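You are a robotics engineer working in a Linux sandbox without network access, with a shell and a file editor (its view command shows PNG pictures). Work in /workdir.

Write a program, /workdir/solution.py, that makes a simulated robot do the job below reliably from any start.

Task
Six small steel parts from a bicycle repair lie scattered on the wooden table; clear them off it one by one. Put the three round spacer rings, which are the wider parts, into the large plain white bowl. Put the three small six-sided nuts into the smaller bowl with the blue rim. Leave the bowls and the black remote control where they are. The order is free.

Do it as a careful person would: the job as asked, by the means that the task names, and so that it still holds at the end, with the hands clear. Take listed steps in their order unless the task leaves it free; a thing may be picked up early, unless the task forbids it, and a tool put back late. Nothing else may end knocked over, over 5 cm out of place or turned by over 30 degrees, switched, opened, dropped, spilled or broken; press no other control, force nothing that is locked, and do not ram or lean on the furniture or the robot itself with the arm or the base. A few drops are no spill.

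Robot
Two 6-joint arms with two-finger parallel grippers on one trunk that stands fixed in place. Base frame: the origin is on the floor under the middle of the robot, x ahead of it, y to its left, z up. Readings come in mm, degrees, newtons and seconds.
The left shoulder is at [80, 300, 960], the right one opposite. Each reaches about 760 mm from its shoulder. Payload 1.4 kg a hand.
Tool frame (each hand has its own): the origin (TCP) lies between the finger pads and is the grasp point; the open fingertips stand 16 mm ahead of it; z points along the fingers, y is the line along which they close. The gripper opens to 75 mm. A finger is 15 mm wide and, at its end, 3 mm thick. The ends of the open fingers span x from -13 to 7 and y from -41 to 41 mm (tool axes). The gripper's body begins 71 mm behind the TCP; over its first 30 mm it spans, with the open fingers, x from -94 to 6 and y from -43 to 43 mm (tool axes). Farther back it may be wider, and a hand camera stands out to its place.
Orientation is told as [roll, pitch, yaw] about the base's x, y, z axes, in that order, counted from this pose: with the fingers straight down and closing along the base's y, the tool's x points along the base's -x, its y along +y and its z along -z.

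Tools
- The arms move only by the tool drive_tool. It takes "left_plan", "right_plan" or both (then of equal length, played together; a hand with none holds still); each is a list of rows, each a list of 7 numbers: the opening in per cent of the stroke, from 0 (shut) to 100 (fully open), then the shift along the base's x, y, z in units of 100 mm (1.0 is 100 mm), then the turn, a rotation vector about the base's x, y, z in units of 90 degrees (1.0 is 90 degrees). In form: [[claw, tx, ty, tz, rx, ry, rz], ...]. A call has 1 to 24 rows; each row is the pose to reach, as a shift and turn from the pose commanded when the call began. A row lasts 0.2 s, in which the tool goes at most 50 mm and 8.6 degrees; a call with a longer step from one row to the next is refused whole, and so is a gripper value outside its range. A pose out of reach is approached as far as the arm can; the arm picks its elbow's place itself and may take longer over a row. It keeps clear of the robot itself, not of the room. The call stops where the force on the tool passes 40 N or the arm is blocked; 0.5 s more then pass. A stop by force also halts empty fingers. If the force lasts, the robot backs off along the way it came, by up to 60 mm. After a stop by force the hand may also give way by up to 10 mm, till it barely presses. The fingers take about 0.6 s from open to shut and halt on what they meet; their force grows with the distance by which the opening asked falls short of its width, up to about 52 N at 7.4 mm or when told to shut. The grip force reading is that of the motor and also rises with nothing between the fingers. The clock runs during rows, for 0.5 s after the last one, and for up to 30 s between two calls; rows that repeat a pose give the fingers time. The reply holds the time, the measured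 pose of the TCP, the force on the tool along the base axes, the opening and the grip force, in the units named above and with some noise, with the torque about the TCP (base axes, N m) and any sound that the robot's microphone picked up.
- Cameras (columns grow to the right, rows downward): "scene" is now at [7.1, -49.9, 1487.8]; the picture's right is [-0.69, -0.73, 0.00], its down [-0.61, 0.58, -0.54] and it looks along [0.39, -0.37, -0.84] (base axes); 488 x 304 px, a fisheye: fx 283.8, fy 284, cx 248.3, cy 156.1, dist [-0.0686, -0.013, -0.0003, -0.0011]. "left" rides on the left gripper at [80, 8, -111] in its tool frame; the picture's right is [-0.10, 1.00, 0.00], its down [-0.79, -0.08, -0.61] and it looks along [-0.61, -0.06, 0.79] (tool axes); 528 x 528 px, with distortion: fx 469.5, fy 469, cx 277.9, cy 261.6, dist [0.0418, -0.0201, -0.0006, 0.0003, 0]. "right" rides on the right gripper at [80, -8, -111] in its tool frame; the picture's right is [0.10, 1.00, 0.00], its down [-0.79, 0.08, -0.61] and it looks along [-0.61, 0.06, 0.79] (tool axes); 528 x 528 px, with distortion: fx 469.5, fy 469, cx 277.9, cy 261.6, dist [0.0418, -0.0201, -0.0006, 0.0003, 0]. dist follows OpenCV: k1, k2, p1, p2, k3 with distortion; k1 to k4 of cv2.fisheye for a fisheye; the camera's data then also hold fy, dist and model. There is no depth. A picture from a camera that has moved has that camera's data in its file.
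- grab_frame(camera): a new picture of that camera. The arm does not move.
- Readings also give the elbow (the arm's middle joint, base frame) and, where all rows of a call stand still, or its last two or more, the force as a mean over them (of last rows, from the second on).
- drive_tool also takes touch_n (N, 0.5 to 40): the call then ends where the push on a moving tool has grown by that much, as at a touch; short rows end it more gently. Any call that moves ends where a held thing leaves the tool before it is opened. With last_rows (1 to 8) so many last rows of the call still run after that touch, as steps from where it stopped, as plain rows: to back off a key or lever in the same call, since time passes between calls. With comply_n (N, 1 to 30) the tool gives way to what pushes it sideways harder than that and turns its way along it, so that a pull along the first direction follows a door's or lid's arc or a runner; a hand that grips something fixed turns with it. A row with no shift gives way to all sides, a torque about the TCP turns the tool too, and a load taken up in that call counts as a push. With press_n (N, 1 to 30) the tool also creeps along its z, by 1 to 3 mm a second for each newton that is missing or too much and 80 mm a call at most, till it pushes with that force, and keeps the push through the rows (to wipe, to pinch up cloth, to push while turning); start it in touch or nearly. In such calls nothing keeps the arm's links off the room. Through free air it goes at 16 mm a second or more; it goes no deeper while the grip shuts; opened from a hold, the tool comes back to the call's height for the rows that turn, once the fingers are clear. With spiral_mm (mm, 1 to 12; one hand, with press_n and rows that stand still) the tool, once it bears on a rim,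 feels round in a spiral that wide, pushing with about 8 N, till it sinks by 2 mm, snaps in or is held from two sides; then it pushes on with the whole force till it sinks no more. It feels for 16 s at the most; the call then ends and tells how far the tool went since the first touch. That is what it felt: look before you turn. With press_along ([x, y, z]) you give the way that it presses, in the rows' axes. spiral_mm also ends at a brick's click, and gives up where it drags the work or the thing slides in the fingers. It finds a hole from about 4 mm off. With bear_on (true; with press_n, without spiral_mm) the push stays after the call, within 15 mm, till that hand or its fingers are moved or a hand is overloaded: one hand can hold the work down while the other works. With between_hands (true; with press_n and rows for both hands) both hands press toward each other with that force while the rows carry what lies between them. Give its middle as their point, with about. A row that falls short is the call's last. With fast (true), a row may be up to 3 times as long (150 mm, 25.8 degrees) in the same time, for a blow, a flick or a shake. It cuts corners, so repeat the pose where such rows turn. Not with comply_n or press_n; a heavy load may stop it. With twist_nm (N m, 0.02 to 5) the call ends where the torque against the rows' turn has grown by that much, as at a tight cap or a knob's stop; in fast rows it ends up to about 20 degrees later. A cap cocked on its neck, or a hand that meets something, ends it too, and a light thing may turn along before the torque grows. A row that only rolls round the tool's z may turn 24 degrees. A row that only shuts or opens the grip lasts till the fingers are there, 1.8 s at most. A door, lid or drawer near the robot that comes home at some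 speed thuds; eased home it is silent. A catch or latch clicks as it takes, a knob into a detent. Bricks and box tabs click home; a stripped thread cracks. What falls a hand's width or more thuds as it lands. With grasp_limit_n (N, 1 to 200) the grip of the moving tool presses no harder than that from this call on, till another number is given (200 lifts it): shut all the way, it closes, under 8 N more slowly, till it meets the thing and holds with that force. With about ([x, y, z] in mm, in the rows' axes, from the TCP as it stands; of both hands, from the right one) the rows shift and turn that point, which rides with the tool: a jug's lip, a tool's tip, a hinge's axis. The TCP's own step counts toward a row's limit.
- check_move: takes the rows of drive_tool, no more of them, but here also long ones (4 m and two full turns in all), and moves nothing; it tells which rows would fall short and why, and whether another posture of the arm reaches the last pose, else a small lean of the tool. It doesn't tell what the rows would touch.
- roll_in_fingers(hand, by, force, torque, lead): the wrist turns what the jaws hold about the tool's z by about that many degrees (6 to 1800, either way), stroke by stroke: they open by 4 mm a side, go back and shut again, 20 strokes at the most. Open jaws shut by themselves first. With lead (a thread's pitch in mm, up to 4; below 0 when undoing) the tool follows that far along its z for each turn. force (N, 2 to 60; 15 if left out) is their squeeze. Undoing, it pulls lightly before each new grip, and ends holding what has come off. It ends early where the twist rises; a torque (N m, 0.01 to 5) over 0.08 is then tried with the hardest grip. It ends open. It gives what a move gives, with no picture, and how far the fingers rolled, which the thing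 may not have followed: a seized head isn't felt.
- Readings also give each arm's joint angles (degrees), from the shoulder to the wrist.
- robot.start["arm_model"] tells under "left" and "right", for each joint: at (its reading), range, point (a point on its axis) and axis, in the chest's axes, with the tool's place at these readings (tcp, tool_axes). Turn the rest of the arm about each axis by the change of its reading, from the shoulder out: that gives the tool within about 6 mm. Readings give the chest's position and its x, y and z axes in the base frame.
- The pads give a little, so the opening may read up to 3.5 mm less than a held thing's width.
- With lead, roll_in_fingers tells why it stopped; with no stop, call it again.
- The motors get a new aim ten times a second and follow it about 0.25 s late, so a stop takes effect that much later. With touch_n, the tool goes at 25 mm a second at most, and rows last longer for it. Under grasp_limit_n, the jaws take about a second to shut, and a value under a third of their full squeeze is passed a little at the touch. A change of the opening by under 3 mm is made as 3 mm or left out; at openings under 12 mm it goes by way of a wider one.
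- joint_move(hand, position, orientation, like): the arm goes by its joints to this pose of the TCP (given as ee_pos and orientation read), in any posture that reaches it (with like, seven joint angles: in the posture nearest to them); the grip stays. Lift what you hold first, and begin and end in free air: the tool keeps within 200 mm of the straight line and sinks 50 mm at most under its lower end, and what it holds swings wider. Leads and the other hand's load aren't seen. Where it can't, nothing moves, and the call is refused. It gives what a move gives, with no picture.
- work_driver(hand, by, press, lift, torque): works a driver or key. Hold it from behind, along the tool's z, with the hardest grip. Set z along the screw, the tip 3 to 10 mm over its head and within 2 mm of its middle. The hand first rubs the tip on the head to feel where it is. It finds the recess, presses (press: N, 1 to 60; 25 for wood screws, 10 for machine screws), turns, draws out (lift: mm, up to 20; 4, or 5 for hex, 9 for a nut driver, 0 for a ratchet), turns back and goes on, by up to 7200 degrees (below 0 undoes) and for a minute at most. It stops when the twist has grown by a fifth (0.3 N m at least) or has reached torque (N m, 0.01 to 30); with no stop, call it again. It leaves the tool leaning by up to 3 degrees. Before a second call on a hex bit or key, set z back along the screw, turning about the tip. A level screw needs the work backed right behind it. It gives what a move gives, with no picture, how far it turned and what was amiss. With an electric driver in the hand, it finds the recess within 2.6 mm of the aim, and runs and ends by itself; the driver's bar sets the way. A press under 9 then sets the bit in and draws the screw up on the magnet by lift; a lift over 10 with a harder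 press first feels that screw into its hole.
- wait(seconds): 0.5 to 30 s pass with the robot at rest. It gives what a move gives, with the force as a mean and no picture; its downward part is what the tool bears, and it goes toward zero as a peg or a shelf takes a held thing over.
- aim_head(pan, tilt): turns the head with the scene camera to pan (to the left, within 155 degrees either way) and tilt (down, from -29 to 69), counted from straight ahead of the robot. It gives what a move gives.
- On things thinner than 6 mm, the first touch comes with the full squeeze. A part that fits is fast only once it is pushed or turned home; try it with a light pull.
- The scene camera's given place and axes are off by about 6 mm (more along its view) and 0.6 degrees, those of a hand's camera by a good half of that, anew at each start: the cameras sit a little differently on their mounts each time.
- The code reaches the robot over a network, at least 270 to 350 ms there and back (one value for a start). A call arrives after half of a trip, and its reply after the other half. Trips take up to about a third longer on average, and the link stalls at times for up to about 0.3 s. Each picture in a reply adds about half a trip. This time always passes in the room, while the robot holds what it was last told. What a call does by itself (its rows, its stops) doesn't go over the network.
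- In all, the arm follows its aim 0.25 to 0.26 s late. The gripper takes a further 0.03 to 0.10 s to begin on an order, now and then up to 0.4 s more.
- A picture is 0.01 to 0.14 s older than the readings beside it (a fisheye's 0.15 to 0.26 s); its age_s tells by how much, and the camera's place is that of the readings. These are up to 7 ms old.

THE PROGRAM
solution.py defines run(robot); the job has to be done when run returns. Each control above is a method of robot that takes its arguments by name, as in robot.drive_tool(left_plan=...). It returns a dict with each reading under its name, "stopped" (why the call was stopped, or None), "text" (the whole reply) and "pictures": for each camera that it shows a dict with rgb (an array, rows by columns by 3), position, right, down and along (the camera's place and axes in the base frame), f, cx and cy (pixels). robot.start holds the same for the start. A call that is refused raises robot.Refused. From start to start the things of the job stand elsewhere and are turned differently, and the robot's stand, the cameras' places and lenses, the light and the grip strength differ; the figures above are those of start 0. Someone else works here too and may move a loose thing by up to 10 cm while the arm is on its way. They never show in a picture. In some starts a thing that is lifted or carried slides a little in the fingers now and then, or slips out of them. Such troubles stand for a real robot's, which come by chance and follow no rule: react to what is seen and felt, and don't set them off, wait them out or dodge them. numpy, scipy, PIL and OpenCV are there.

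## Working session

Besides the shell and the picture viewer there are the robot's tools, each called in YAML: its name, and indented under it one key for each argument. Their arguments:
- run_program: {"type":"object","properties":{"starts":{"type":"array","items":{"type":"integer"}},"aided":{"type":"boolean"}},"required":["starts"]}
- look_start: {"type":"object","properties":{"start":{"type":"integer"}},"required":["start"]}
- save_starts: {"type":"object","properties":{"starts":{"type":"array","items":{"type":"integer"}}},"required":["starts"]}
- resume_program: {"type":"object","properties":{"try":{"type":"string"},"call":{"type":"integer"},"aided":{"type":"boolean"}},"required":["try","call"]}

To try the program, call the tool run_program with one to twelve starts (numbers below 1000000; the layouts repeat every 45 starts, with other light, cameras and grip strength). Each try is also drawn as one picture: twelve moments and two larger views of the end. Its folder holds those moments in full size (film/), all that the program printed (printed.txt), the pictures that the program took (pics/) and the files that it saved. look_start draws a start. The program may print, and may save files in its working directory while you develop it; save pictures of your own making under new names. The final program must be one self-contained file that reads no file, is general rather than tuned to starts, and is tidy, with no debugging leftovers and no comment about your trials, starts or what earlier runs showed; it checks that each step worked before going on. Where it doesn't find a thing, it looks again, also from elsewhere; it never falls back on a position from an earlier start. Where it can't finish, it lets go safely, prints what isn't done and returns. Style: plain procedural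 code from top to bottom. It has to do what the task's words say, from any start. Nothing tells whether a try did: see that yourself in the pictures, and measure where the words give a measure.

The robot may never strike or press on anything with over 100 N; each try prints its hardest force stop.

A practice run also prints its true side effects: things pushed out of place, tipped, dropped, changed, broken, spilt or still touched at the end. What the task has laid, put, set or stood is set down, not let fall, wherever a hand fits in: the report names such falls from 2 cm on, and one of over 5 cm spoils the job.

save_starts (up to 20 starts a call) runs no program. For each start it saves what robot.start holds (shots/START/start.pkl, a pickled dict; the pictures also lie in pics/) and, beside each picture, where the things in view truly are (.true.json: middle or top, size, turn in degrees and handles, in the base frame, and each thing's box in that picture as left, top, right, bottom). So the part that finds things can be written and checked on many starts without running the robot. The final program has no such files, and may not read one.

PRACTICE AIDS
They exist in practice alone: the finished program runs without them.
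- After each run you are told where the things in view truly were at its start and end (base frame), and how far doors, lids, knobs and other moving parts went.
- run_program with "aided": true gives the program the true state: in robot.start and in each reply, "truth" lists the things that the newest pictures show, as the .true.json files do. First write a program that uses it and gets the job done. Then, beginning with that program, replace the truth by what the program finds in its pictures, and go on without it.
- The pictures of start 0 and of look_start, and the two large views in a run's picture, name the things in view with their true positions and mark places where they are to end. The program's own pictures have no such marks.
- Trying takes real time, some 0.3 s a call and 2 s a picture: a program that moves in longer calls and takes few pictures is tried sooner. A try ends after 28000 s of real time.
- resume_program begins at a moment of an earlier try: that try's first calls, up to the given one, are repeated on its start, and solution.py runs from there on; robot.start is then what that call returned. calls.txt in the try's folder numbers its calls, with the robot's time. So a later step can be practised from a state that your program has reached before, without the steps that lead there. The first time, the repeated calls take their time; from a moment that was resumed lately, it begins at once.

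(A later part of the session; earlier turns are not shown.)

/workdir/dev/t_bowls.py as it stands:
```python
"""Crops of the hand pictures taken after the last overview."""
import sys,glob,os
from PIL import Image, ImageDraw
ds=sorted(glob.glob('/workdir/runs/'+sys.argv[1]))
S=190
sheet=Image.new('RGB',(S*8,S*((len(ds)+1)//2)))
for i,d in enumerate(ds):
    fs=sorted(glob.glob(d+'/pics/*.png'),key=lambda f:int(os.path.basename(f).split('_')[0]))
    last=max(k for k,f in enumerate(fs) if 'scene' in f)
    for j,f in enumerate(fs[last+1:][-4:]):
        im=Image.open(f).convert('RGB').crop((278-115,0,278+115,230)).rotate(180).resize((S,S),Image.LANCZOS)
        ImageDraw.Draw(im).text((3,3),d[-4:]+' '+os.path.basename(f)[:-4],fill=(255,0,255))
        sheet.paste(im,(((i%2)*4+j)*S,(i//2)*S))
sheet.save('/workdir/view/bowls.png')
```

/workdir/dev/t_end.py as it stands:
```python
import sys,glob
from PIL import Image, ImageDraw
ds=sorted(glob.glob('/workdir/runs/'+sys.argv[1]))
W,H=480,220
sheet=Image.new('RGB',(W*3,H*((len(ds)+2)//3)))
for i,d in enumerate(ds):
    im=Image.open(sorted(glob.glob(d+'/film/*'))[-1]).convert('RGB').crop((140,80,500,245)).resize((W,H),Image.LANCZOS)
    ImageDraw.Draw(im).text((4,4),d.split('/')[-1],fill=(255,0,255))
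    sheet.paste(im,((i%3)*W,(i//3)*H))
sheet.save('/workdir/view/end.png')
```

run_program:
  starts: [3024,3025,3026,3027,3028,3029,3030,3031,3032,3033,3034,3035]

```text
start 3024: the program ran to its end; ended at 454 s after 241 calls; force stops 0; side effects: none; picture: runs/040_start3024/film.png
truly, at the start (base frame, mm): stem spacer middle [438.0, 197.0, 765.0], turned 105.0 degrees; cereal bowl middle [673.0, 107.0, 796.0], turned 3.0 degrees; stem spacer middle [540.0, 46.0, 765.0], turned 142.0 degrees; stem spacer middle [408.0, -95.0, 765.0], turned 91.0 degrees; axle nut middle [651.0, -243.0, 764.0], turned 140.0 degrees; prep bowl middle [708.0, -61.0, 786.0], turned -86.0 degrees; axle nut middle [525.0, -33.0, 764.0], turned -56.0 degrees; axle nut middle [495.0, -362.0, 764.0], turned 72.0 degrees
truly, at the end (base frame, mm): cereal bowl middle [672.0, 109.0, 796.0], turned 4.0 degrees; stem spacer middle [659.0, 108.0, 780.0], turned 151.0 degrees; axle nut middle [711.0, -60.0, 779.0], turned 161.0 degrees; prep bowl middle [708.0, -61.0, 786.0], turned -85.0 degrees
truly, parts that move: remote power button slides from 0 (shut) to 4 (open) mm: -0 at the start, -0 to -0 on the way, -0 at the end; remote channel button slides from 0 (shut) to 4 (open) mm: -0 at the start, -0 to -0 on the way, -0 at the end
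The rings are in the white bowl.
The nuts are in the blue bowl.

start 3025: the program ran to its end; ended at 435 s after 223 calls; force stops 0; side effects: none; picture: runs/040_start3025/film.png
truly, at the start (base frame, mm): stem spacer middle [712.0, 241.0, 765.0], turned 57.0 degrees; cereal bowl middle [692.0, 43.0, 796.0], turned -10.0 degrees; stem spacer middle [491.0, 77.0, 765.0], turned 132.0 degrees; stem spacer middle [502.0, -5.0, 765.0], turned -39.0 degrees; prep bowl middle [649.0, -161.0, 786.0], turned -161.0 degrees; axle nut middle [574.0, -284.0, 764.0], turned -156.0 degrees; axle nut middle [475.0, -335.0, 764.0], turned 61.0 degrees
truly, at the end (base frame, mm): stem spacer middle [683.0, 46.0, 782.0], turned 40.0 degrees; cereal bowl middle [691.0, 42.0, 796.0], turned -11.0 degrees; axle nut middle [648.0, -161.0, 779.0], turned -152.0 degrees; prep bowl middle [649.0, -161.0, 786.0], turned -161.0 degrees; axle nut middle [665.0, -157.0, 771.0], turned 84.0 degrees
truly, parts that move: remote channel button slides from 0 (shut) to 4 (open) mm: -0 at the start, -0 to -0 on the way, -0 at the end; remote power button slides from 0 (shut) to 4 (open) mm: -0 at the start, -0 to -0 on the way, -0 at the end
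The rings are in the white bowl.
The nuts are in the blue bowl.

start 3026: the program ran to its end; ended at 437 s after 234 calls; force stops 0; side effects: none; picture: runs/040_start3026/film.png
truly, at the start (base frame, mm): stem spacer middle [610.0, 177.0, 765.0], turned -59.0 degrees; cereal bowl middle [707.0, -30.0, 796.0], turned 31.0 degrees; stem spacer middle [479.0, -113.0, 765.0], turned 96.0 degrees; stem spacer middle [470.0, -180.0, 765.0], turned -84.0 degrees; axle nut middle [466.0, -315.0, 764.0], turned 98.0 degrees; prep bowl middle [745.0, -246.0, 786.0], turned 38.0 degrees; axle nut middle [540.0, -96.0, 764.0], turned -138.0 degrees; axle nut middle [480.0, -383.0, 764.0], turned -119.0 degrees
truly, at the end (base frame, mm): stem spacer middle [725.0, -37.0, 792.0], turned -86.0 degrees; cereal bowl middle [698.0, -26.0, 796.0], turned 34.0 degrees; prep bowl middle [749.0, -246.0, 786.0], turned 35.0 degrees
truly, parts that move: remote channel button slides from 0 (shut) to 4 (open) mm: -0 at the start, -0 to -0 on the way, -0 at the end; remote power button slides from 0 (shut) to 4 (open) mm: -0 at the start, -0 to -0 on the way, -0 at the end
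The rings are in the white bowl.
The nuts are in the blue bowl.

start 3027: the program ran to its end; ended at 427 s after 219 calls; force stops 0; side effects: stem spacer was let fall 3 cm into its place; axle nut was let fall 3 cm into its place; axle nut was let fall 3 cm into its place; picture: runs/040_start3027/film.png
truly, at the start (base frame, mm): stem spacer middle [581.0, 130.0, 765.0], turned 63.0 degrees; cereal bowl middle [732.0, 40.0, 796.0], turned 29.0 degrees; stem spacer middle [458.0, 27.0, 765.0], turned -125.0 degrees; stem spacer middle [479.0, -130.0, 765.0], turned 128.0 degrees; axle nut middle [591.0, -295.0, 764.0], turned 77.0 degrees; prep bowl middle [774.0, -203.0, 786.0], turned 97.0 degrees; axle nut middle [562.0, -169.0, 764.0], turned -166.0 degrees; axle nut middle [479.0, -234.0, 764.0], turned 129.0 degrees
truly, at the end (base frame, mm): stem spacer middle [753.0, 31.0, 782.0], turned 66.0 degrees; cereal bowl middle [730.0, 39.0, 796.0], turned 28.0 degrees; prep bowl middle [774.0, -203.0, 786.0], turned 98.0 degrees
truly, parts that move: remote channel button slides from 0 (shut) to 4 (open) mm: -0 at the start, -0 to -0 on the way, -0 at the end; remote power button slides from 0 (shut) to 4 (open) mm: -0 at the start, -0 to -0 on the way, -0 at the end
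The rings are in the white bowl.
The nuts are in the blue bowl.

start 3028: the program ran to its end; ended at 479 s after 265 calls; force stops 0; side effects: none; picture: runs/040_start3028/film.png
truly, at the start (base frame, mm): stem spacer middle [553.0, 300.0, 765.0], turned -130.0 degrees; cereal bowl middle [691.0, 162.0, 796.0], turned -78.0 degrees; stem spacer middle [514.0, 162.0, 765.0], turned -129.0 degrees; stem spacer middle [545.0, 89.0, 765.0], turned 92.0 degrees; axle nut middle [502.0, -130.0, 764.0], turned 66.0 degrees; prep bowl middle [649.0, -53.0, 786.0], turned -51.0 degrees; axle nut middle [431.0, -63.0, 764.0], turned 75.0 degrees
truly, at the end (base frame, mm): cereal bowl middle [691.0, 162.0, 796.0], turned -77.0 degrees; axle nut middle [637.0, -66.0, 776.0], turned 54.0 degrees; prep bowl middle [648.0, -54.0, 786.0], turned -53.0 degrees; axle nut middle [661.0, -42.0, 771.0], turned 75.0 degrees; axle nut middle [651.0, -57.0, 775.0], turned -168.0 degrees
truly, parts that move: remote channel button slides from 0 (shut) to 4 (open) mm: -0 at the start, -0 to -0 on the way, -0 at the end; remote power button slides from 0 (shut) to 4 (open) mm: -0 at the start, -0 to -0 on the way, -0 at the end
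The rings are in the white bowl.
The nuts are in the blue bowl.

start 3029: the program ran to its end; ended at 467 s after 252 calls; force stops 0; side effects: none; picture: runs/040_start3029/film.png
truly, at the start (base frame, mm): stem spacer middle [474.0, 114.0, 765.0], turned -147.0 degrees; cereal bowl middle [612.0, 26.0, 796.0], turned -75.0 degrees; stem spacer middle [294.0, 90.0, 765.0], turned 178.0 degrees; stem spacer middle [311.0, -103.0, 765.0], turned 39.0 degrees; axle nut middle [362.0, -162.0, 764.0], turned -2.0 degrees; prep bowl middle [479.0, -203.0, 786.0], turned -19.0 degrees; axle nut middle [383.0, -128.0, 764.0], turned -178.0 degrees; axle nut middle [435.0, -333.0, 764.0], turned 163.0 degrees
truly, at the end (base frame, mm): stem spacer middle [607.0, 5.0, 780.0], turned -122.0 degrees; cereal bowl middle [612.0, 26.0, 796.0], turned -75.0 degrees; stem spacer middle [601.0, 32.0, 777.0], turned 88.0 degrees; axle nut middle [488.0, -201.0, 771.0], turned -12.0 degrees; prep bowl middle [479.0, -203.0, 786.0], turned -19.0 degrees; axle nut middle [472.0, -215.0, 771.0], turned -120.0 degrees
truly, parts that move: remote power button slides from 0 (shut) to 4 (open) mm: -0 at the start, -0 to -0 on the way, -0 at the end; remote channel button slides from 0 (shut) to 4 (open) mm: -0 at the start, -0 to -0 on the way, -0 at the end
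The rings are in the white bowl.
The nuts are in the blue bowl.

start 3030: the program ran to its end; ended at 462 s after 247 calls; force stops 0; side effects: stem spacer was let fall 2 cm into its place; stem spacer was let fall 4 cm into its place; stem spacer was let fall 3 cm into its place; picture: runs/040_start3030/film.png
truly, at the start (base frame, mm): stem spacer middle [574.0, 57.0, 765.0], turned 169.0 degrees; cereal bowl middle [741.0, -11.0, 796.0], turned -36.0 degrees; stem spacer middle [470.0, 46.0, 765.0], turned -169.0 degrees; stem spacer middle [553.0, -158.0, 765.0], turned -80.0 degrees; axle nut middle [652.0, -363.0, 764.0], turned -47.0 degrees; prep bowl middle [673.0, -236.0, 786.0], turned -41.0 degrees; axle nut middle [483.0, -302.0, 764.0], turned -97.0 degrees; axle nut middle [607.0, -354.0, 764.0], turned 3.0 degrees
truly, at the end (base frame, mm): stem spacer middle [737.0, -9.0, 782.0], turned 143.0 degrees; cereal bowl middle [739.0, -10.0, 796.0], turned -33.0 degrees; prep bowl middle [673.0, -236.0, 786.0], turned -41.0 degrees
truly, parts that move: remote power button slides from 0 (shut) to 4 (open) mm: -0 at the start, -0 to -0 on the way, -0 at the end; remote channel button slides from 0 (shut) to 4 (open) mm: -0 at the start, -0 to -0 on the way, -0 at the end
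The rings are in the white bowl.
The nuts are in the blue bowl.

start 3031: the program ran to its end; ended at 462 s after 238 calls; force stops 0; side effects: stem spacer was let fall 2 cm into its place; picture: runs/040_start3031/film.png
truly, at the start (base frame, mm): stem spacer middle [617.0, 162.0, 765.0], turned 25.0 degrees; cereal bowl middle [677.0, 40.0, 796.0], turned -175.0 degrees; stem spacer middle [487.0, 56.0, 765.0], turned -90.0 degrees; stem spacer middle [467.0, -12.0, 765.0], turned -99.0 degrees; axle nut middle [633.0, -296.0, 764.0], turned 84.0 degrees; prep bowl middle [708.0, -194.0, 786.0], turned 50.0 degrees; axle nut middle [485.0, -79.0, 764.0], turned 142.0 degrees; axle nut middle [463.0, -223.0, 764.0], turned 62.0 degrees
truly, at the end (base frame, mm): stem spacer middle [672.0, 44.0, 782.0], turned 38.0 degrees; cereal bowl middle [677.0, 40.0, 796.0], turned -175.0 degrees; prep bowl middle [708.0, -194.0, 786.0], turned 49.0 degrees; axle nut middle [730.0, -189.0, 779.0], turned 100.0 degrees
truly, parts that move: remote power button slides from 0 (shut) to 4 (open) mm: -0 at the start, -0 to -0 on the way, -0 at the end; remote channel button slides from 0 (shut) to 4 (open) mm: -0 at the start, -0 to -0 on the way, -0 at the end
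The rings are in the white bowl.
The nuts are in the blue bowl.

start 3032: the program ran to its end; ended at 468 s after 256 calls; force stops 0; side effects: none; picture: runs/040_start3032/film.png
truly, at the start (base frame, mm): stem spacer middle [404.0, 172.0, 765.0], turned -89.0 degrees; cereal bowl middle [565.0, -25.0, 796.0], turned 1.0 degrees; stem spacer middle [450.0, 90.0, 765.0], turned -82.0 degrees; stem spacer middle [369.0, -72.0, 765.0], turned 107.0 degrees; axle nut middle [563.0, -291.0, 764.0], turned 23.0 degrees; prep bowl middle [479.0, -197.0, 786.0], turned -87.0 degrees; axle nut middle [385.0, -207.0, 764.0], turned -114.0 degrees; axle nut middle [433.0, -282.0, 764.0], turned 41.0 degrees
truly, at the end (base frame, mm): stem spacer middle [552.0, -11.0, 772.0], turned -105.0 degrees; cereal bowl middle [565.0, -25.0, 796.0], turned 1.0 degrees; stem spacer middle [549.0, -40.0, 777.0], turned -94.0 degrees; stem spacer middle [581.0, -25.0, 772.0], turned 90.0 degrees; axle nut middle [472.0, -205.0, 775.0], turned 119.0 degrees; prep bowl middle [479.0, -197.0, 786.0], turned -87.0 degrees; axle nut middle [487.0, -198.0, 771.0], turned -121.0 degrees; axle nut middle [477.0, -180.0, 775.0], turned -20.0 degrees
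truly, parts that move: remote power button slides from 0 (shut) to 4 (open) mm: -0 at the start, -0 to -0 on the way, -0 at the end; remote channel button slides from 0 (shut) to 4 (open) mm: -0 at the start, -0 to -0 on the way, -0 at the end
The rings are in the white bowl.
The nuts are in the blue bowl.

start 3033: the program ran to its end; ended at 439 s after 226 calls; force stops 0; side effects: stem spacer was let fall 2 cm into its place; axle nut was let fall 3 cm into its place; axle nut was let fall 3 cm into its place; picture: runs/040_start3033/film.png
truly, at the start (base frame, mm): stem spacer middle [600.0, 357.0, 765.0], turned 136.0 degrees; cereal bowl middle [710.0, 217.0, 796.0], turned 93.0 degrees; stem spacer middle [498.0, 221.0, 765.0], turned -111.0 degrees; stem spacer middle [486.0, 127.0, 765.0], turned 125.0 degrees; axle nut middle [643.0, -53.0, 764.0], turned -12.0 degrees; prep bowl middle [768.0, 11.0, 786.0], turned 119.0 degrees; axle nut middle [498.0, 63.0, 764.0], turned -179.0 degrees; axle nut middle [543.0, -130.0, 764.0], turned 35.0 degrees
truly, at the end (base frame, mm): stem spacer middle [707.0, 218.0, 782.0], turned 109.0 degrees; cereal bowl middle [710.0, 217.0, 796.0], turned 93.0 degrees; prep bowl middle [768.0, 11.0, 786.0], turned 121.0 degrees; axle nut middle [784.0, 7.0, 771.0], turned -134.0 degrees
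truly, parts that move: remote channel button slides from 0 (shut) to 4 (open) mm: -0 at the start, -0 to -0 on the way, -0 at the end; remote power button slides from 0 (shut) to 4 (open) mm: -0 at the start, -0 to -0 on the way, -0 at the end
The rings are in the white bowl.
The nuts are in the blue bowl.

start 3034: the program ran to its end; ended at 452 s after 249 calls; force stops 0; side effects: none; picture: runs/040_start3034/film.png
truly, at the start (base frame, mm): stem spacer middle [573.0, 269.0, 765.0], turned 20.0 degrees; cereal bowl middle [542.0, 125.0, 796.0], turned 175.0 degrees; stem spacer middle [488.0, 238.0, 765.0], turned 30.0 degrees; stem spacer middle [544.0, -52.0, 765.0], turned 124.0 degrees; prep bowl middle [772.0, -75.0, 786.0], turned -77.0 degrees; axle nut middle [495.0, -114.0, 764.0], turned -71.0 degrees
truly, at the end (base frame, mm): stem spacer middle [528.0, 139.0, 772.0], turned 6.0 degrees; cereal bowl middle [542.0, 125.0, 796.0], turned 175.0 degrees; stem spacer middle [541.0, 124.0, 782.0], turned 129.0 degrees; prep bowl middle [772.0, -75.0, 786.0], turned -76.0 degrees
truly, parts that move: remote power button slides from 0 (shut) to 4 (open) mm: -0 at the start, -0 to -0 on the way, -0 at the end; remote channel button slides from 0 (shut) to 4 (open) mm: -0 at the start, -0 to -0 on the way, -0 at the end
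The rings are in the white bowl.
The nuts are in the blue bowl.

start 3035: the program ran to its end; ended at 418 s after 224 calls; force stops 0; side effects: none; picture: runs/040_start3035/film.png
truly, at the start (base frame, mm): stem spacer middle [574.0, 78.0, 765.0], turned -64.0 degrees; cereal bowl middle [616.0, -66.0, 796.0], turned 95.0 degrees; stem spacer middle [415.0, 41.0, 765.0], turned -139.0 degrees; stem spacer middle [417.0, -238.0, 765.0], turned 38.0 degrees; axle nut middle [597.0, -348.0, 764.0], turned 76.0 degrees; prep bowl middle [549.0, -244.0, 786.0], turned 141.0 degrees; axle nut middle [452.0, -335.0, 764.0], turned 7.0 degrees
truly, at the end (base frame, mm): stem spacer middle [605.0, -77.0, 777.0], turned -82.0 degrees; cereal bowl middle [616.0, -66.0, 796.0], turned 95.0 degrees; stem spacer middle [609.0, -44.0, 777.0], turned 32.0 degrees; axle nut middle [549.0, -260.0, 775.0], turned 90.0 degrees; prep bowl middle [548.0, -243.0, 786.0], turned 140.0 degrees; axle nut middle [556.0, -244.0, 771.0], turned 37.0 degrees; axle nut middle [541.0, -228.0, 771.0], turned -176.0 degrees
truly, parts that move: remote power button slides from 0 (shut) to 4 (open) mm: -0 at the start, -0 to -0 on the way, -0 at the end; remote channel button slides from 0 (shut) to 4 (open) mm: -0 at the start, -0 to -0 on the way, -0 at the end
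The rings are in the white bowl.
The nuts are in the blue bowl.
```

```bash
cd /workdir; cat dev/src/*.py | cmp - solution.py && echo "solution.py is the final build"; python3 dev/t_end.py "040_*"; python3 dev/t_bowls.py "040_*"
```

```text
solution.py is the final build
```

View /workdir/view/end.png

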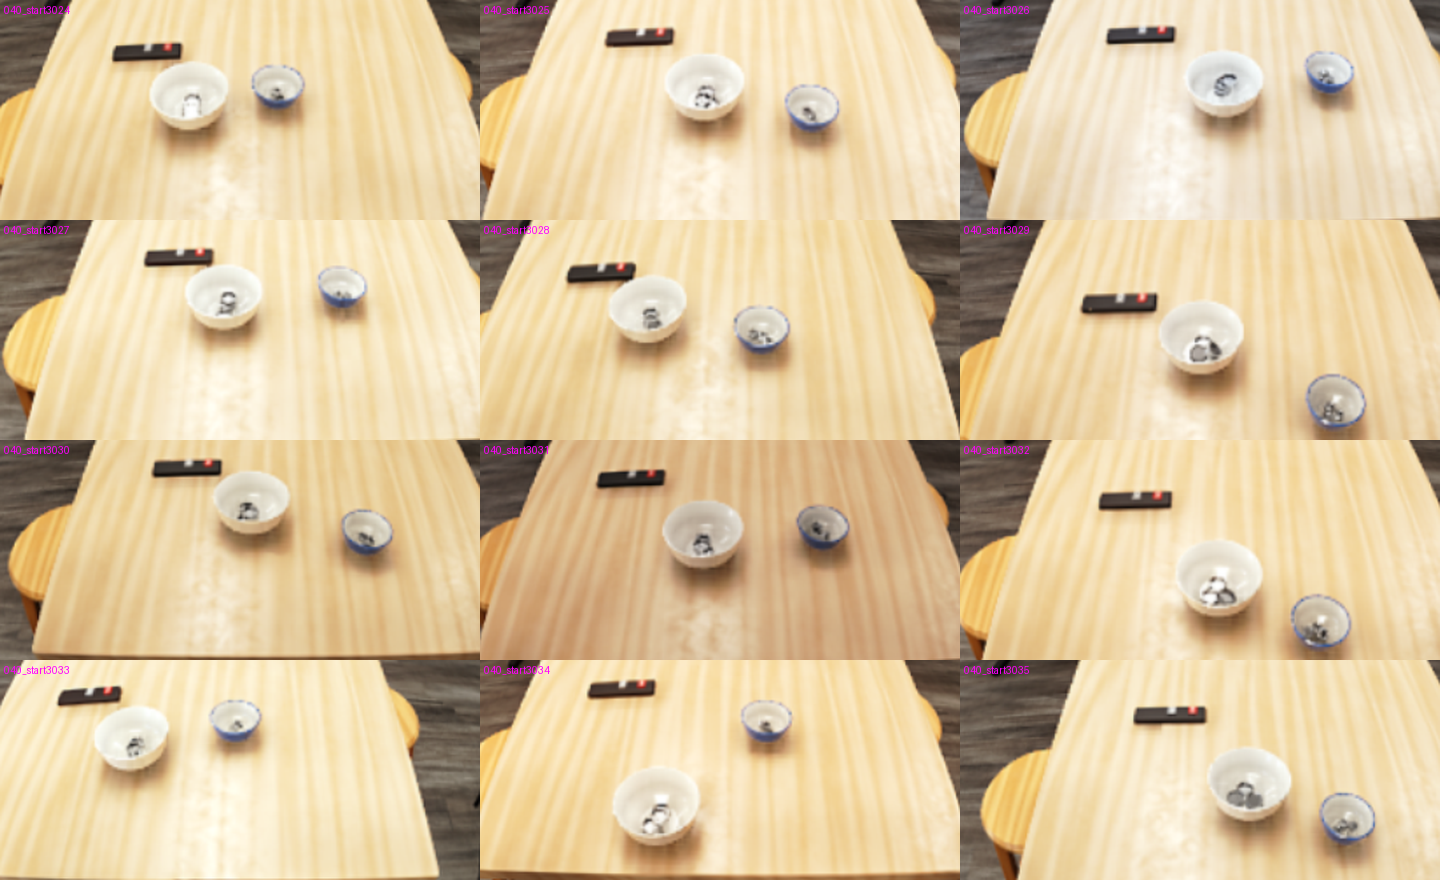

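View /workdir/view/bowls.png

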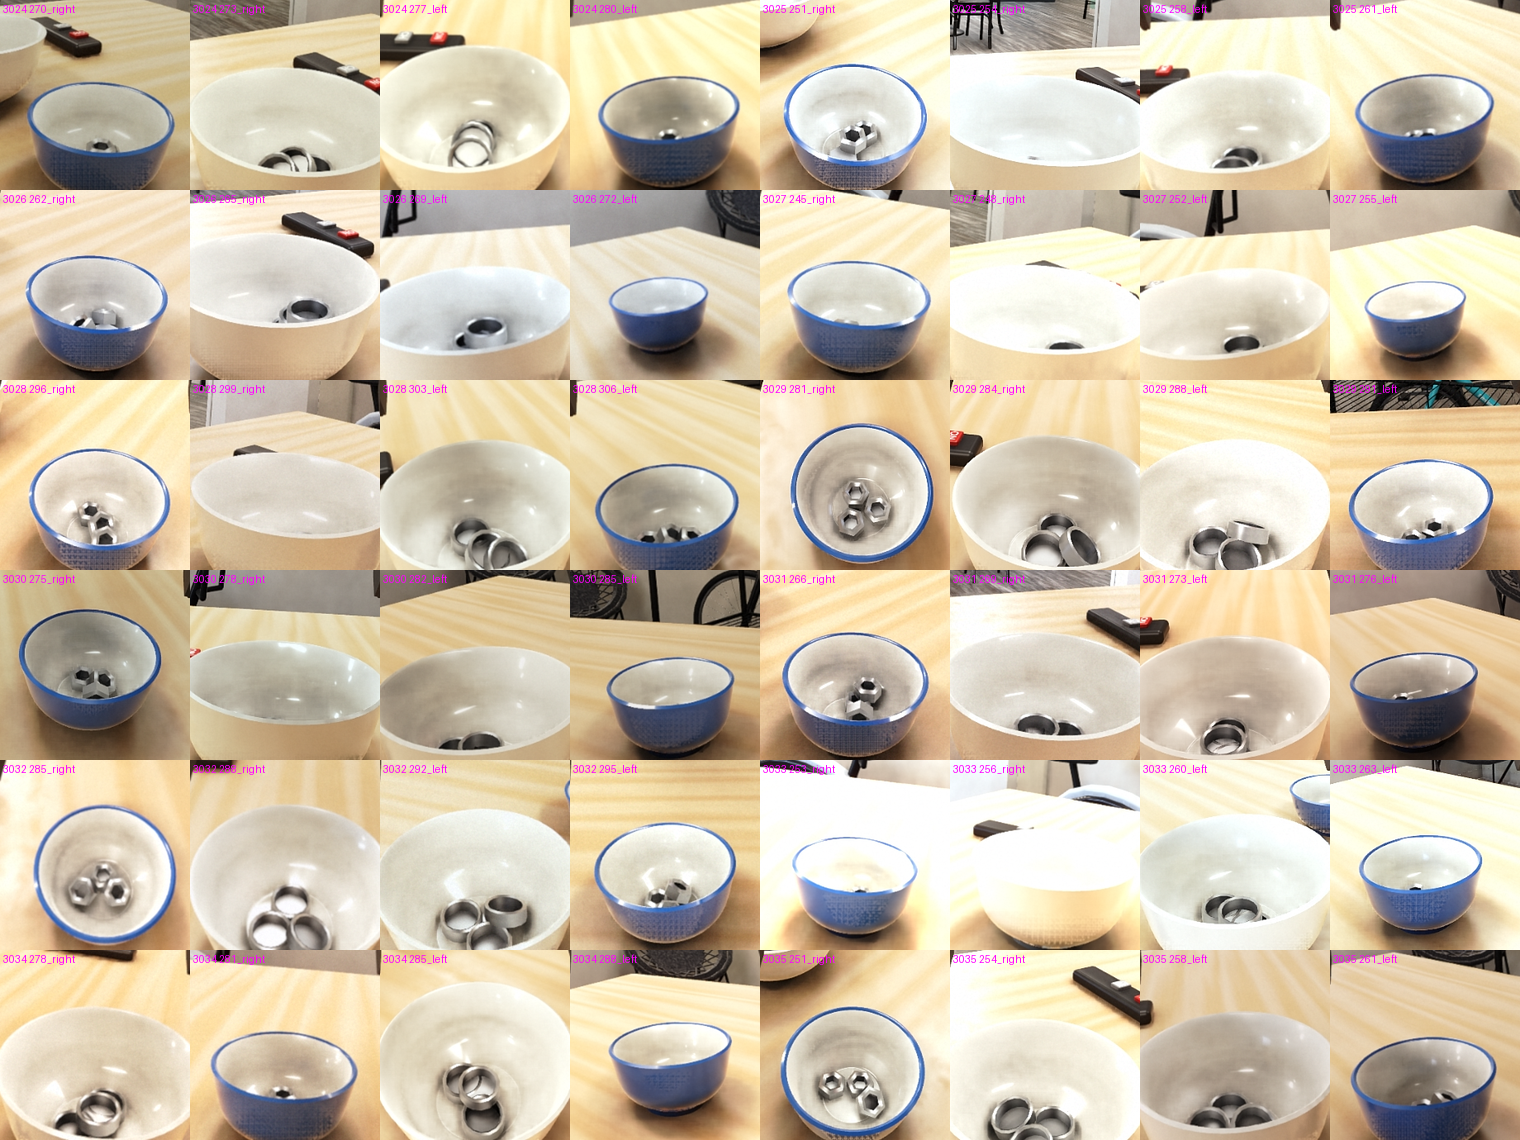

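run_program:
  starts: [3036,3037,3038,3039,3040,3041,3042,3043,3044,3045,3046,3047]

```text
start 3036: the program ran to its end; ended at 458 s after 245 calls; force stops 0; side effects: none; picture: runs/041_start3036/film.png
truly, at the start (base frame, mm): stem spacer middle [420.0, 191.0, 765.0], turned -136.0 degrees; cereal bowl middle [633.0, 35.0, 796.0], turned 157.0 degrees; stem spacer middle [485.0, 91.0, 765.0], turned 49.0 degrees; stem spacer middle [347.0, -53.0, 765.0], turned 33.0 degrees; axle nut middle [381.0, -190.0, 764.0], turned -86.0 degrees; prep bowl middle [568.0, -159.0, 786.0], turned 122.0 degrees; axle nut middle [425.0, -181.0, 764.0], turned 57.0 degrees
truly, at the end (base frame, mm): cereal bowl middle [633.0, 35.0, 796.0], turned 157.0 degrees; stem spacer middle [634.0, 27.0, 782.0], turned 41.0 degrees; axle nut middle [575.0, -158.0, 771.0], turned -76.0 degrees; prep bowl middle [568.0, -159.0, 786.0], turned 122.0 degrees
truly, parts that move: remote channel button slides from 0 (shut) to 4 (open) mm: -0 at the start, -0 to -0 on the way, -0 at the end; remote power button slides from 0 (shut) to 4 (open) mm: -0 at the start, -0 to -0 on the way, -0 at the end
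The rings are in the white bowl.
The nuts are in the blue bowl.

start 3037: the program ran to its end; ended at 451 s after 237 calls; force stops 0; side effects: none; picture: runs/041_start3037/film.png
truly, at the start (base frame, mm): stem spacer middle [560.0, 428.0, 765.0], turned 177.0 degrees; cereal bowl middle [614.0, 231.0, 796.0], turned -9.0 degrees; stem spacer middle [467.0, 195.0, 765.0], turned 142.0 degrees; stem spacer middle [400.0, 107.0, 765.0], turned 118.0 degrees; axle nut middle [481.0, -70.0, 764.0], turned 49.0 degrees; prep bowl middle [616.0, 4.0, 786.0], turned -108.0 degrees; axle nut middle [373.0, 169.0, 764.0], turned 101.0 degrees; axle nut middle [364.0, -140.0, 764.0], turned -14.0 degrees
truly, at the end (base frame, mm): cereal bowl middle [614.0, 231.0, 796.0], turned -9.0 degrees; stem spacer middle [603.0, 249.0, 772.0], turned 106.0 degrees; stem spacer middle [632.0, 230.0, 772.0], turned 146.0 degrees; axle nut middle [619.0, 0.0, 779.0], turned 42.0 degrees; prep bowl middle [616.0, 4.0, 786.0], turned -108.0 degrees; axle nut middle [607.0, 7.0, 771.0], turned 158.0 degrees; axle nut middle [628.0, 5.0, 771.0], turned 25.0 degrees
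truly, parts that move: remote power button slides from 0 (shut) to 4 (open) mm: -0 at the start, -0 to -0 on the way, -0 at the end; remote channel button slides from 0 (shut) to 4 (open) mm: -0 at the start, -0 to -0 on the way, -0 at the end
The rings are in the white bowl.
The nuts are in the blue bowl.

start 3038: the program ran to its end; ended at 405 s after 213 calls; force stops 0; side effects: none; picture: runs/041_start3038/film.png
truly, at the start (base frame, mm): stem spacer middle [432.0, 251.0, 765.0], turned -26.0 degrees; cereal bowl middle [675.0, 101.0, 796.0], turned 24.0 degrees; stem spacer middle [461.0, 107.0, 765.0], turned -65.0 degrees; stem spacer middle [499.0, 31.0, 765.0], turned 7.0 degrees; axle nut middle [501.0, -279.0, 764.0], turned -59.0 degrees; prep bowl middle [568.0, -87.0, 786.0], turned -74.0 degrees; axle nut middle [451.0, -162.0, 764.0], turned -156.0 degrees; axle nut middle [397.0, -165.0, 764.0], turned 114.0 degrees
truly, at the end (base frame, mm): stem spacer middle [696.0, 97.0, 772.0], turned -28.0 degrees; cereal bowl middle [675.0, 101.0, 796.0], turned 23.0 degrees; stem spacer middle [667.0, 96.0, 777.0], turned -26.0 degrees; stem spacer middle [649.0, 101.0, 781.0], turned 27.0 degrees; prep bowl middle [568.0, -87.0, 786.0], turned -74.0 degrees
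truly, parts that move: remote power button slides from 0 (shut) to 4 (open) mm: -0 at the start, -0 to -0 on the way, -0 at the end; remote channel button slides from 0 (shut) to 4 (open) mm: -0 at the start, -0 to -0 on the way, -0 at the end
The rings are in the white bowl.
The nuts are in the blue bowl.

start 3039: the program ran to its end; ended at 497 s after 259 calls; force stops 0; side effects: none; picture: runs/041_start3039/film.png
truly, at the start (base frame, mm): stem spacer middle [612.0, 227.0, 765.0], turned -57.0 degrees; cereal bowl middle [653.0, 78.0, 796.0], turned 65.0 degrees; stem spacer middle [421.0, 20.0, 765.0], turned 46.0 degrees; stem spacer middle [446.0, -73.0, 765.0], turned 165.0 degrees; axle nut middle [594.0, -218.0, 764.0], turned -133.0 degrees; prep bowl middle [660.0, -123.0, 786.0], turned 24.0 degrees; axle nut middle [406.0, -203.0, 764.0], turned -1.0 degrees
truly, at the end (base frame, mm): stem spacer middle [651.0, 54.0, 777.0], turned -90.0 degrees; cereal bowl middle [650.0, 76.0, 796.0], turned 66.0 degrees; stem spacer middle [671.0, 77.0, 772.0], turned 61.0 degrees; stem spacer middle [637.0, 92.0, 772.0], turned -167.0 degrees; axle nut middle [664.0, -124.0, 779.0], turned -131.0 degrees; prep bowl middle [660.0, -123.0, 786.0], turned 24.0 degrees; axle nut middle [675.0, -123.0, 771.0], turned -18.0 degrees
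truly, parts that move: remote power button slides from 0 (shut) to 4 (open) mm: -0 at the start, -0 to -0 on the way, -0 at the end; remote channel button slides from 0 (shut) to 4 (open) mm: -0 at the start, -0 to -0 on the way, -0 at the end
The rings are in the white bowl.
The nuts are in the blue bowl.

start 3040: the program ran to its end; ended at 463 s after 243 calls; force stops 0; side effects: stem spacer was let fall 3 cm into its place; stem spacer was let fall 3 cm into its place; axle nut was let fall 3 cm into its place; axle nut was let fall 2 cm into its place; axle nut was let fall 3 cm into its place; picture: runs/041_start3040/film.png
truly, at the start (base frame, mm): stem spacer middle [678.0, 195.0, 765.0], turned -106.0 degrees; cereal bowl middle [765.0, 69.0, 796.0], turned -8.0 degrees; stem spacer middle [629.0, 119.0, 765.0], turned -62.0 degrees; stem spacer middle [590.0, -22.0, 765.0], turned 13.0 degrees; axle nut middle [763.0, -321.0, 764.0], turned 146.0 degrees; prep bowl middle [815.0, -202.0, 786.0], turned -54.0 degrees; axle nut middle [635.0, -244.0, 764.0], turned 63.0 degrees
truly, at the end (base frame, mm): stem spacer middle [761.0, 74.0, 792.0], turned -114.0 degrees; cereal bowl middle [765.0, 69.0, 796.0], turned -8.0 degrees; prep bowl middle [814.0, -203.0, 786.0], turned -53.0 degrees
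truly, parts that move: remote power button slides from 0 (shut) to 4 (open) mm: -0 at the start, -0 to -0 on the way, -0 at the end; remote channel button slides from 0 (shut) to 4 (open) mm: -0 at the start, -0 to -0 on the way, -0 at the end
The rings are in the white bowl.
The nuts are in the blue bowl.

start 3041: the program ran to its end; ended at 464 s after 248 calls; force stops 0; side effects: none; picture: runs/041_start3041/film.png
truly, at the start (base frame, mm): stem spacer middle [485.0, 370.0, 765.0], turned 119.0 degrees; cereal bowl middle [615.0, 147.0, 796.0], turned -14.0 degrees; stem spacer middle [492.0, 227.0, 765.0], turned -83.0 degrees; stem spacer middle [414.0, -47.0, 765.0], turned 35.0 degrees; axle nut middle [567.0, -189.0, 764.0], turned -52.0 degrees; prep bowl middle [703.0, -60.0, 786.0], turned 30.0 degrees; axle nut middle [545.0, -13.0, 764.0], turned 25.0 degrees; axle nut middle [487.0, -162.0, 764.0], turned 76.0 degrees
truly, at the end (base frame, mm): stem spacer middle [604.0, 163.0, 772.0], turned 113.0 degrees; cereal bowl middle [615.0, 147.0, 796.0], turned -14.0 degrees; stem spacer middle [614.0, 130.0, 778.0], turned -75.0 degrees; prep bowl middle [703.0, -60.0, 786.0], turned 30.0 degrees; axle nut middle [722.0, -49.0, 779.0], turned -19.0 degrees; axle nut middle [717.0, -54.0, 771.0], turned 26.0 degrees
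truly, parts that move: remote power button slides from 0 (shut) to 4 (open) mm: -0 at the start, -0 to -0 on the way, -0 at the end; remote channel button slides from 0 (shut) to 4 (open) mm: -0 at the start, -0 to -0 on the way, -0 at the end
The rings are in the white bowl.
The nuts are in the blue bowl.

start 3042: the program ran to its end; ended at 431 s after 230 calls; force stops 0; side effects: none; picture: runs/041_start3042/film.png
truly, at the start (base frame, mm): stem spacer middle [294.0, 187.0, 765.0], turned -30.0 degrees; cereal bowl middle [506.0, -18.0, 796.0], turned 96.0 degrees; stem spacer middle [343.0, 31.0, 765.0], turned 79.0 degrees; stem spacer middle [379.0, -101.0, 765.0], turned 86.0 degrees; axle nut middle [388.0, -230.0, 764.0], turned 125.0 degrees; prep bowl middle [510.0, -208.0, 786.0], turned 127.0 degrees; axle nut middle [295.0, -135.0, 764.0], turned 126.0 degrees; axle nut middle [264.0, -278.0, 764.0], turned -31.0 degrees
truly, at the end (base frame, mm): stem spacer middle [517.0, -19.0, 772.0], turned -75.0 degrees; cereal bowl middle [506.0, -18.0, 796.0], turned 96.0 degrees; stem spacer middle [490.0, -2.0, 772.0], turned 46.0 degrees; stem spacer middle [493.0, -33.0, 778.0], turned 97.0 degrees; axle nut middle [504.0, -217.0, 771.0], turned 105.0 degrees; prep bowl middle [510.0, -208.0, 786.0], turned 127.0 degrees; axle nut middle [523.0, -208.0, 771.0], turned 81.0 degrees
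truly, parts that move: remote power button slides from 0 (shut) to 4 (open) mm: -0 at the start, -0 to -0 on the way, -0 at the end; remote channel button slides from 0 (shut) to 4 (open) mm: -0 at the start, -0 to -0 on the way, -0 at the end
The rings are in the white bowl.
The nuts are in the blue bowl.

start 3043: the program ran to its end; ended at 451 s after 237 calls; force stops 0; side effects: none; picture: runs/041_start3043/film.png
truly, at the start (base frame, mm): stem spacer middle [640.0, 278.0, 765.0], turned 178.0 degrees; cereal bowl middle [675.0, 125.0, 796.0], turned -81.0 degrees; stem spacer middle [423.0, 153.0, 765.0], turned 175.0 degrees; stem spacer middle [403.0, 31.0, 765.0], turned -38.0 degrees; axle nut middle [460.0, -135.0, 764.0], turned -62.0 degrees; prep bowl middle [678.0, -90.0, 786.0], turned 123.0 degrees; axle nut middle [440.0, -21.0, 764.0], turned -118.0 degrees; axle nut middle [416.0, -90.0, 764.0], turned 20.0 degrees
truly, at the end (base frame, mm): stem spacer middle [676.0, 127.0, 782.0], turned 164.0 degrees; cereal bowl middle [675.0, 125.0, 796.0], turned -81.0 degrees; axle nut middle [684.0, -97.0, 775.0], turned -67.0 degrees; prep bowl middle [675.0, -91.0, 786.0], turned 123.0 degrees; axle nut middle [686.0, -78.0, 771.0], turned -122.0 degrees
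truly, parts that move: remote channel button slides from 0 (shut) to 4 (open) mm: -0 at the start, -0 to -0 on the way, -0 at the end; remote power button slides from 0 (shut) to 4 (open) mm: -0 at the start, -0 to -0 on the way, -0 at the end
The rings are in the white bowl.
The nuts are in the blue bowl.

start 3044: the program ran to its end; ended at 414 s after 221 calls; force stops 0; side effects: none; picture: runs/041_start3044/film.png
truly, at the start (base frame, mm): stem spacer middle [486.0, 326.0, 765.0], turned 112.0 degrees; cereal bowl middle [546.0, 120.0, 796.0], turned 174.0 degrees; stem spacer middle [417.0, 108.0, 765.0], turned 128.0 degrees; stem spacer middle [423.0, 26.0, 765.0], turned 58.0 degrees; axle nut middle [320.0, -215.0, 764.0], turned 2.0 degrees; prep bowl middle [536.0, -131.0, 786.0], turned 7.0 degrees; axle nut middle [355.0, -61.0, 764.0], turned 131.0 degrees; axle nut middle [351.0, -296.0, 764.0], turned 11.0 degrees
truly, at the end (base frame, mm): stem spacer middle [528.0, 106.0, 777.0], turned 111.0 degrees; cereal bowl middle [546.0, 120.0, 796.0], turned 174.0 degrees; stem spacer middle [564.0, 117.0, 772.0], turned 98.0 degrees; stem spacer middle [535.0, 134.0, 772.0], turned 78.0 degrees; axle nut middle [546.0, -131.0, 771.0], turned -7.0 degrees; prep bowl middle [536.0, -131.0, 786.0], turned 7.0 degrees; axle nut middle [529.0, -137.0, 775.0], turned 113.0 degrees; axle nut middle [535.0, -117.0, 775.0], turned 52.0 degrees
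truly, parts that move: remote power button slides from 0 (shut) to 4 (open) mm: -0 at the start, -0 to -0 on the way, -0 at the end; remote channel button slides from 0 (shut) to 4 (open) mm: -0 at the start, -0 to -0 on the way, -0 at the end
The rings are in the white bowl.
The nuts are in the blue bowl.

start 3045: the program ran to its end; ended at 402 s after 211 calls; force stops 0; side effects: none; picture: runs/041_start3045/film.png
truly, at the start (base frame, mm): stem spacer middle [430.0, -41.0, 765.0], turned -24.0 degrees; cereal bowl middle [602.0, -82.0, 796.0], turned -179.0 degrees; stem spacer middle [465.0, -215.0, 765.0], turned -162.0 degrees; stem spacer middle [410.0, -331.0, 765.0], turned 174.0 degrees; axle nut middle [660.0, -462.0, 764.0], turned -121.0 degrees; prep bowl middle [642.0, -322.0, 786.0], turned -160.0 degrees; axle nut middle [428.0, -274.0, 764.0], turned -32.0 degrees; axle nut middle [437.0, -411.0, 764.0], turned -83.0 degrees
truly, at the end (base frame, mm): stem spacer middle [607.0, -59.0, 778.0], turned -26.0 degrees; cereal bowl middle [602.0, -82.0, 796.0], turned -179.0 degrees; stem spacer middle [585.0, -89.0, 772.0], turned -137.0 degrees; stem spacer middle [618.0, -83.0, 772.0], turned -160.0 degrees; prep bowl middle [642.0, -322.0, 786.0], turned -160.0 degrees
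truly, parts that move: remote power button slides from 0 (shut) to 4 (open) mm: -0 at the start, -0 to -0 on the way, -0 at the end; remote channel button slides from 0 (shut) to 4 (open) mm: -0 at the start, -0 to -0 on the way, -0 at the end
The rings are in the white bowl.
The nuts are in the blue bowl.

start 3046: the program ran to its end; ended at 475 s after 255 calls; force stops 0; side effects: axle nut was let fall 3 cm into its place; picture: runs/041_start3046/film.png
truly, at the start (base frame, mm): stem spacer middle [502.0, 215.0, 765.0], turned 2.0 degrees; cereal bowl middle [685.0, 184.0, 796.0], turned -65.0 degrees; stem spacer middle [525.0, 8.0, 765.0], turned 0.0 degrees; stem spacer middle [424.0, 38.0, 765.0], turned -11.0 degrees; prep bowl middle [726.0, -87.0, 786.0], turned -123.0 degrees; axle nut middle [421.0, -160.0, 764.0], turned 140.0 degrees; axle nut middle [447.0, -104.0, 764.0], turned -141.0 degrees
truly, at the end (base frame, mm): cereal bowl middle [685.0, 184.0, 796.0], turned -65.0 degrees; stem spacer middle [685.0, 159.0, 778.0], turned -4.0 degrees; axle nut middle [735.0, -90.0, 779.0], turned -56.0 degrees; prep bowl middle [726.0, -88.0, 786.0], turned -124.0 degrees
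truly, parts that move: remote power button slides from 0 (shut) to 4 (open) mm: -0 at the start, -0 to -0 on the way, -0 at the end; remote channel button slides from 0 (shut) to 4 (open) mm: -0 at the start, -0 to -0 on the way, -0 at the end
The rings are in the white bowl.
The nuts are in the blue bowl.

start 3047: the program ran to its end; ended at 501 s after 277 calls; force stops 0; side effects: none; picture: runs/041_start3047/film.png
truly, at the start (base frame, mm): stem spacer middle [666.0, 246.0, 765.0], turned -48.0 degrees; cereal bowl middle [719.0, 128.0, 796.0], turned 91.0 degrees; stem spacer middle [452.0, 224.0, 765.0], turned 119.0 degrees; stem spacer middle [554.0, 10.0, 765.0], turned 122.0 degrees; axle nut middle [683.0, -159.0, 764.0], turned -10.0 degrees; prep bowl middle [641.0, -70.0, 786.0], turned 180.0 degrees; axle nut middle [552.0, -116.0, 764.0], turned 161.0 degrees
truly, at the end (base frame, mm): stem spacer middle [720.0, 124.0, 782.0], turned -58.0 degrees; cereal bowl middle [719.0, 128.0, 796.0], turned 91.0 degrees; axle nut middle [645.0, -72.0, 779.0], turned -19.0 degrees; prep bowl middle [636.0, -73.0, 786.0], turned 179.0 degrees; axle nut middle [651.0, -75.0, 771.0], turned 154.0 degrees; axle nut middle [621.0, -74.0, 777.0], turned 10.0 degrees
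truly, parts that move: remote power button slides from 0 (shut) to 4 (open) mm: -0 at the start, -0 to -0 on the way, -0 at the end; remote channel button slides from 0 (shut) to 4 (open) mm: -0 at the start, -0 to -0 on the way, -0 at the end
The rings are in the white bowl.
The nuts are in the blue bowl.
```

```bash
cd /workdir; cat dev/src/*.py | cmp - solution.py && echo "solution.py is the final build"; python3 dev/t_end.py "041_*"; python3 dev/t_bowls.py "041_*"; ls runs | tail -3; head -30 runs/041_start3047/calls.txt | cut -c1-200
```

```text
solution.py is the final build
041_start3045
041_start3046
041_start3047
1 1.6 s aim_head
2 3.2 s joint_move
3 4.4 s joint_move
4 5.7 s wait
5 6.0 s grab_frame
6 8.0 s joint_move
7 9.6 s wait
8 9.9 s grab_frame
9 12.1 s joint_move
10 13.7 s wait
11 14.0 s grab_frame
12 16.1 s joint_move
13 17.7 s wait
14 18.0 s grab_frame
15 20.3 s joint_move
16 21.8 s joint_move
17 23.4 s wait
18 23.7 s grab_frame
19 26.1 s joint_move
20 27.7 s wait
21 28.1 s grab_frame
22 30.6 s joint_move
23 32.2 s wait
24 32.5 s grab_frame
25 34.8 s joint_move
26 36.5 s joint_move
27 38.1 s wait
28 38.4 s grab_frame
29 41.0 s joint_move
30 42.6 s joint_move
```

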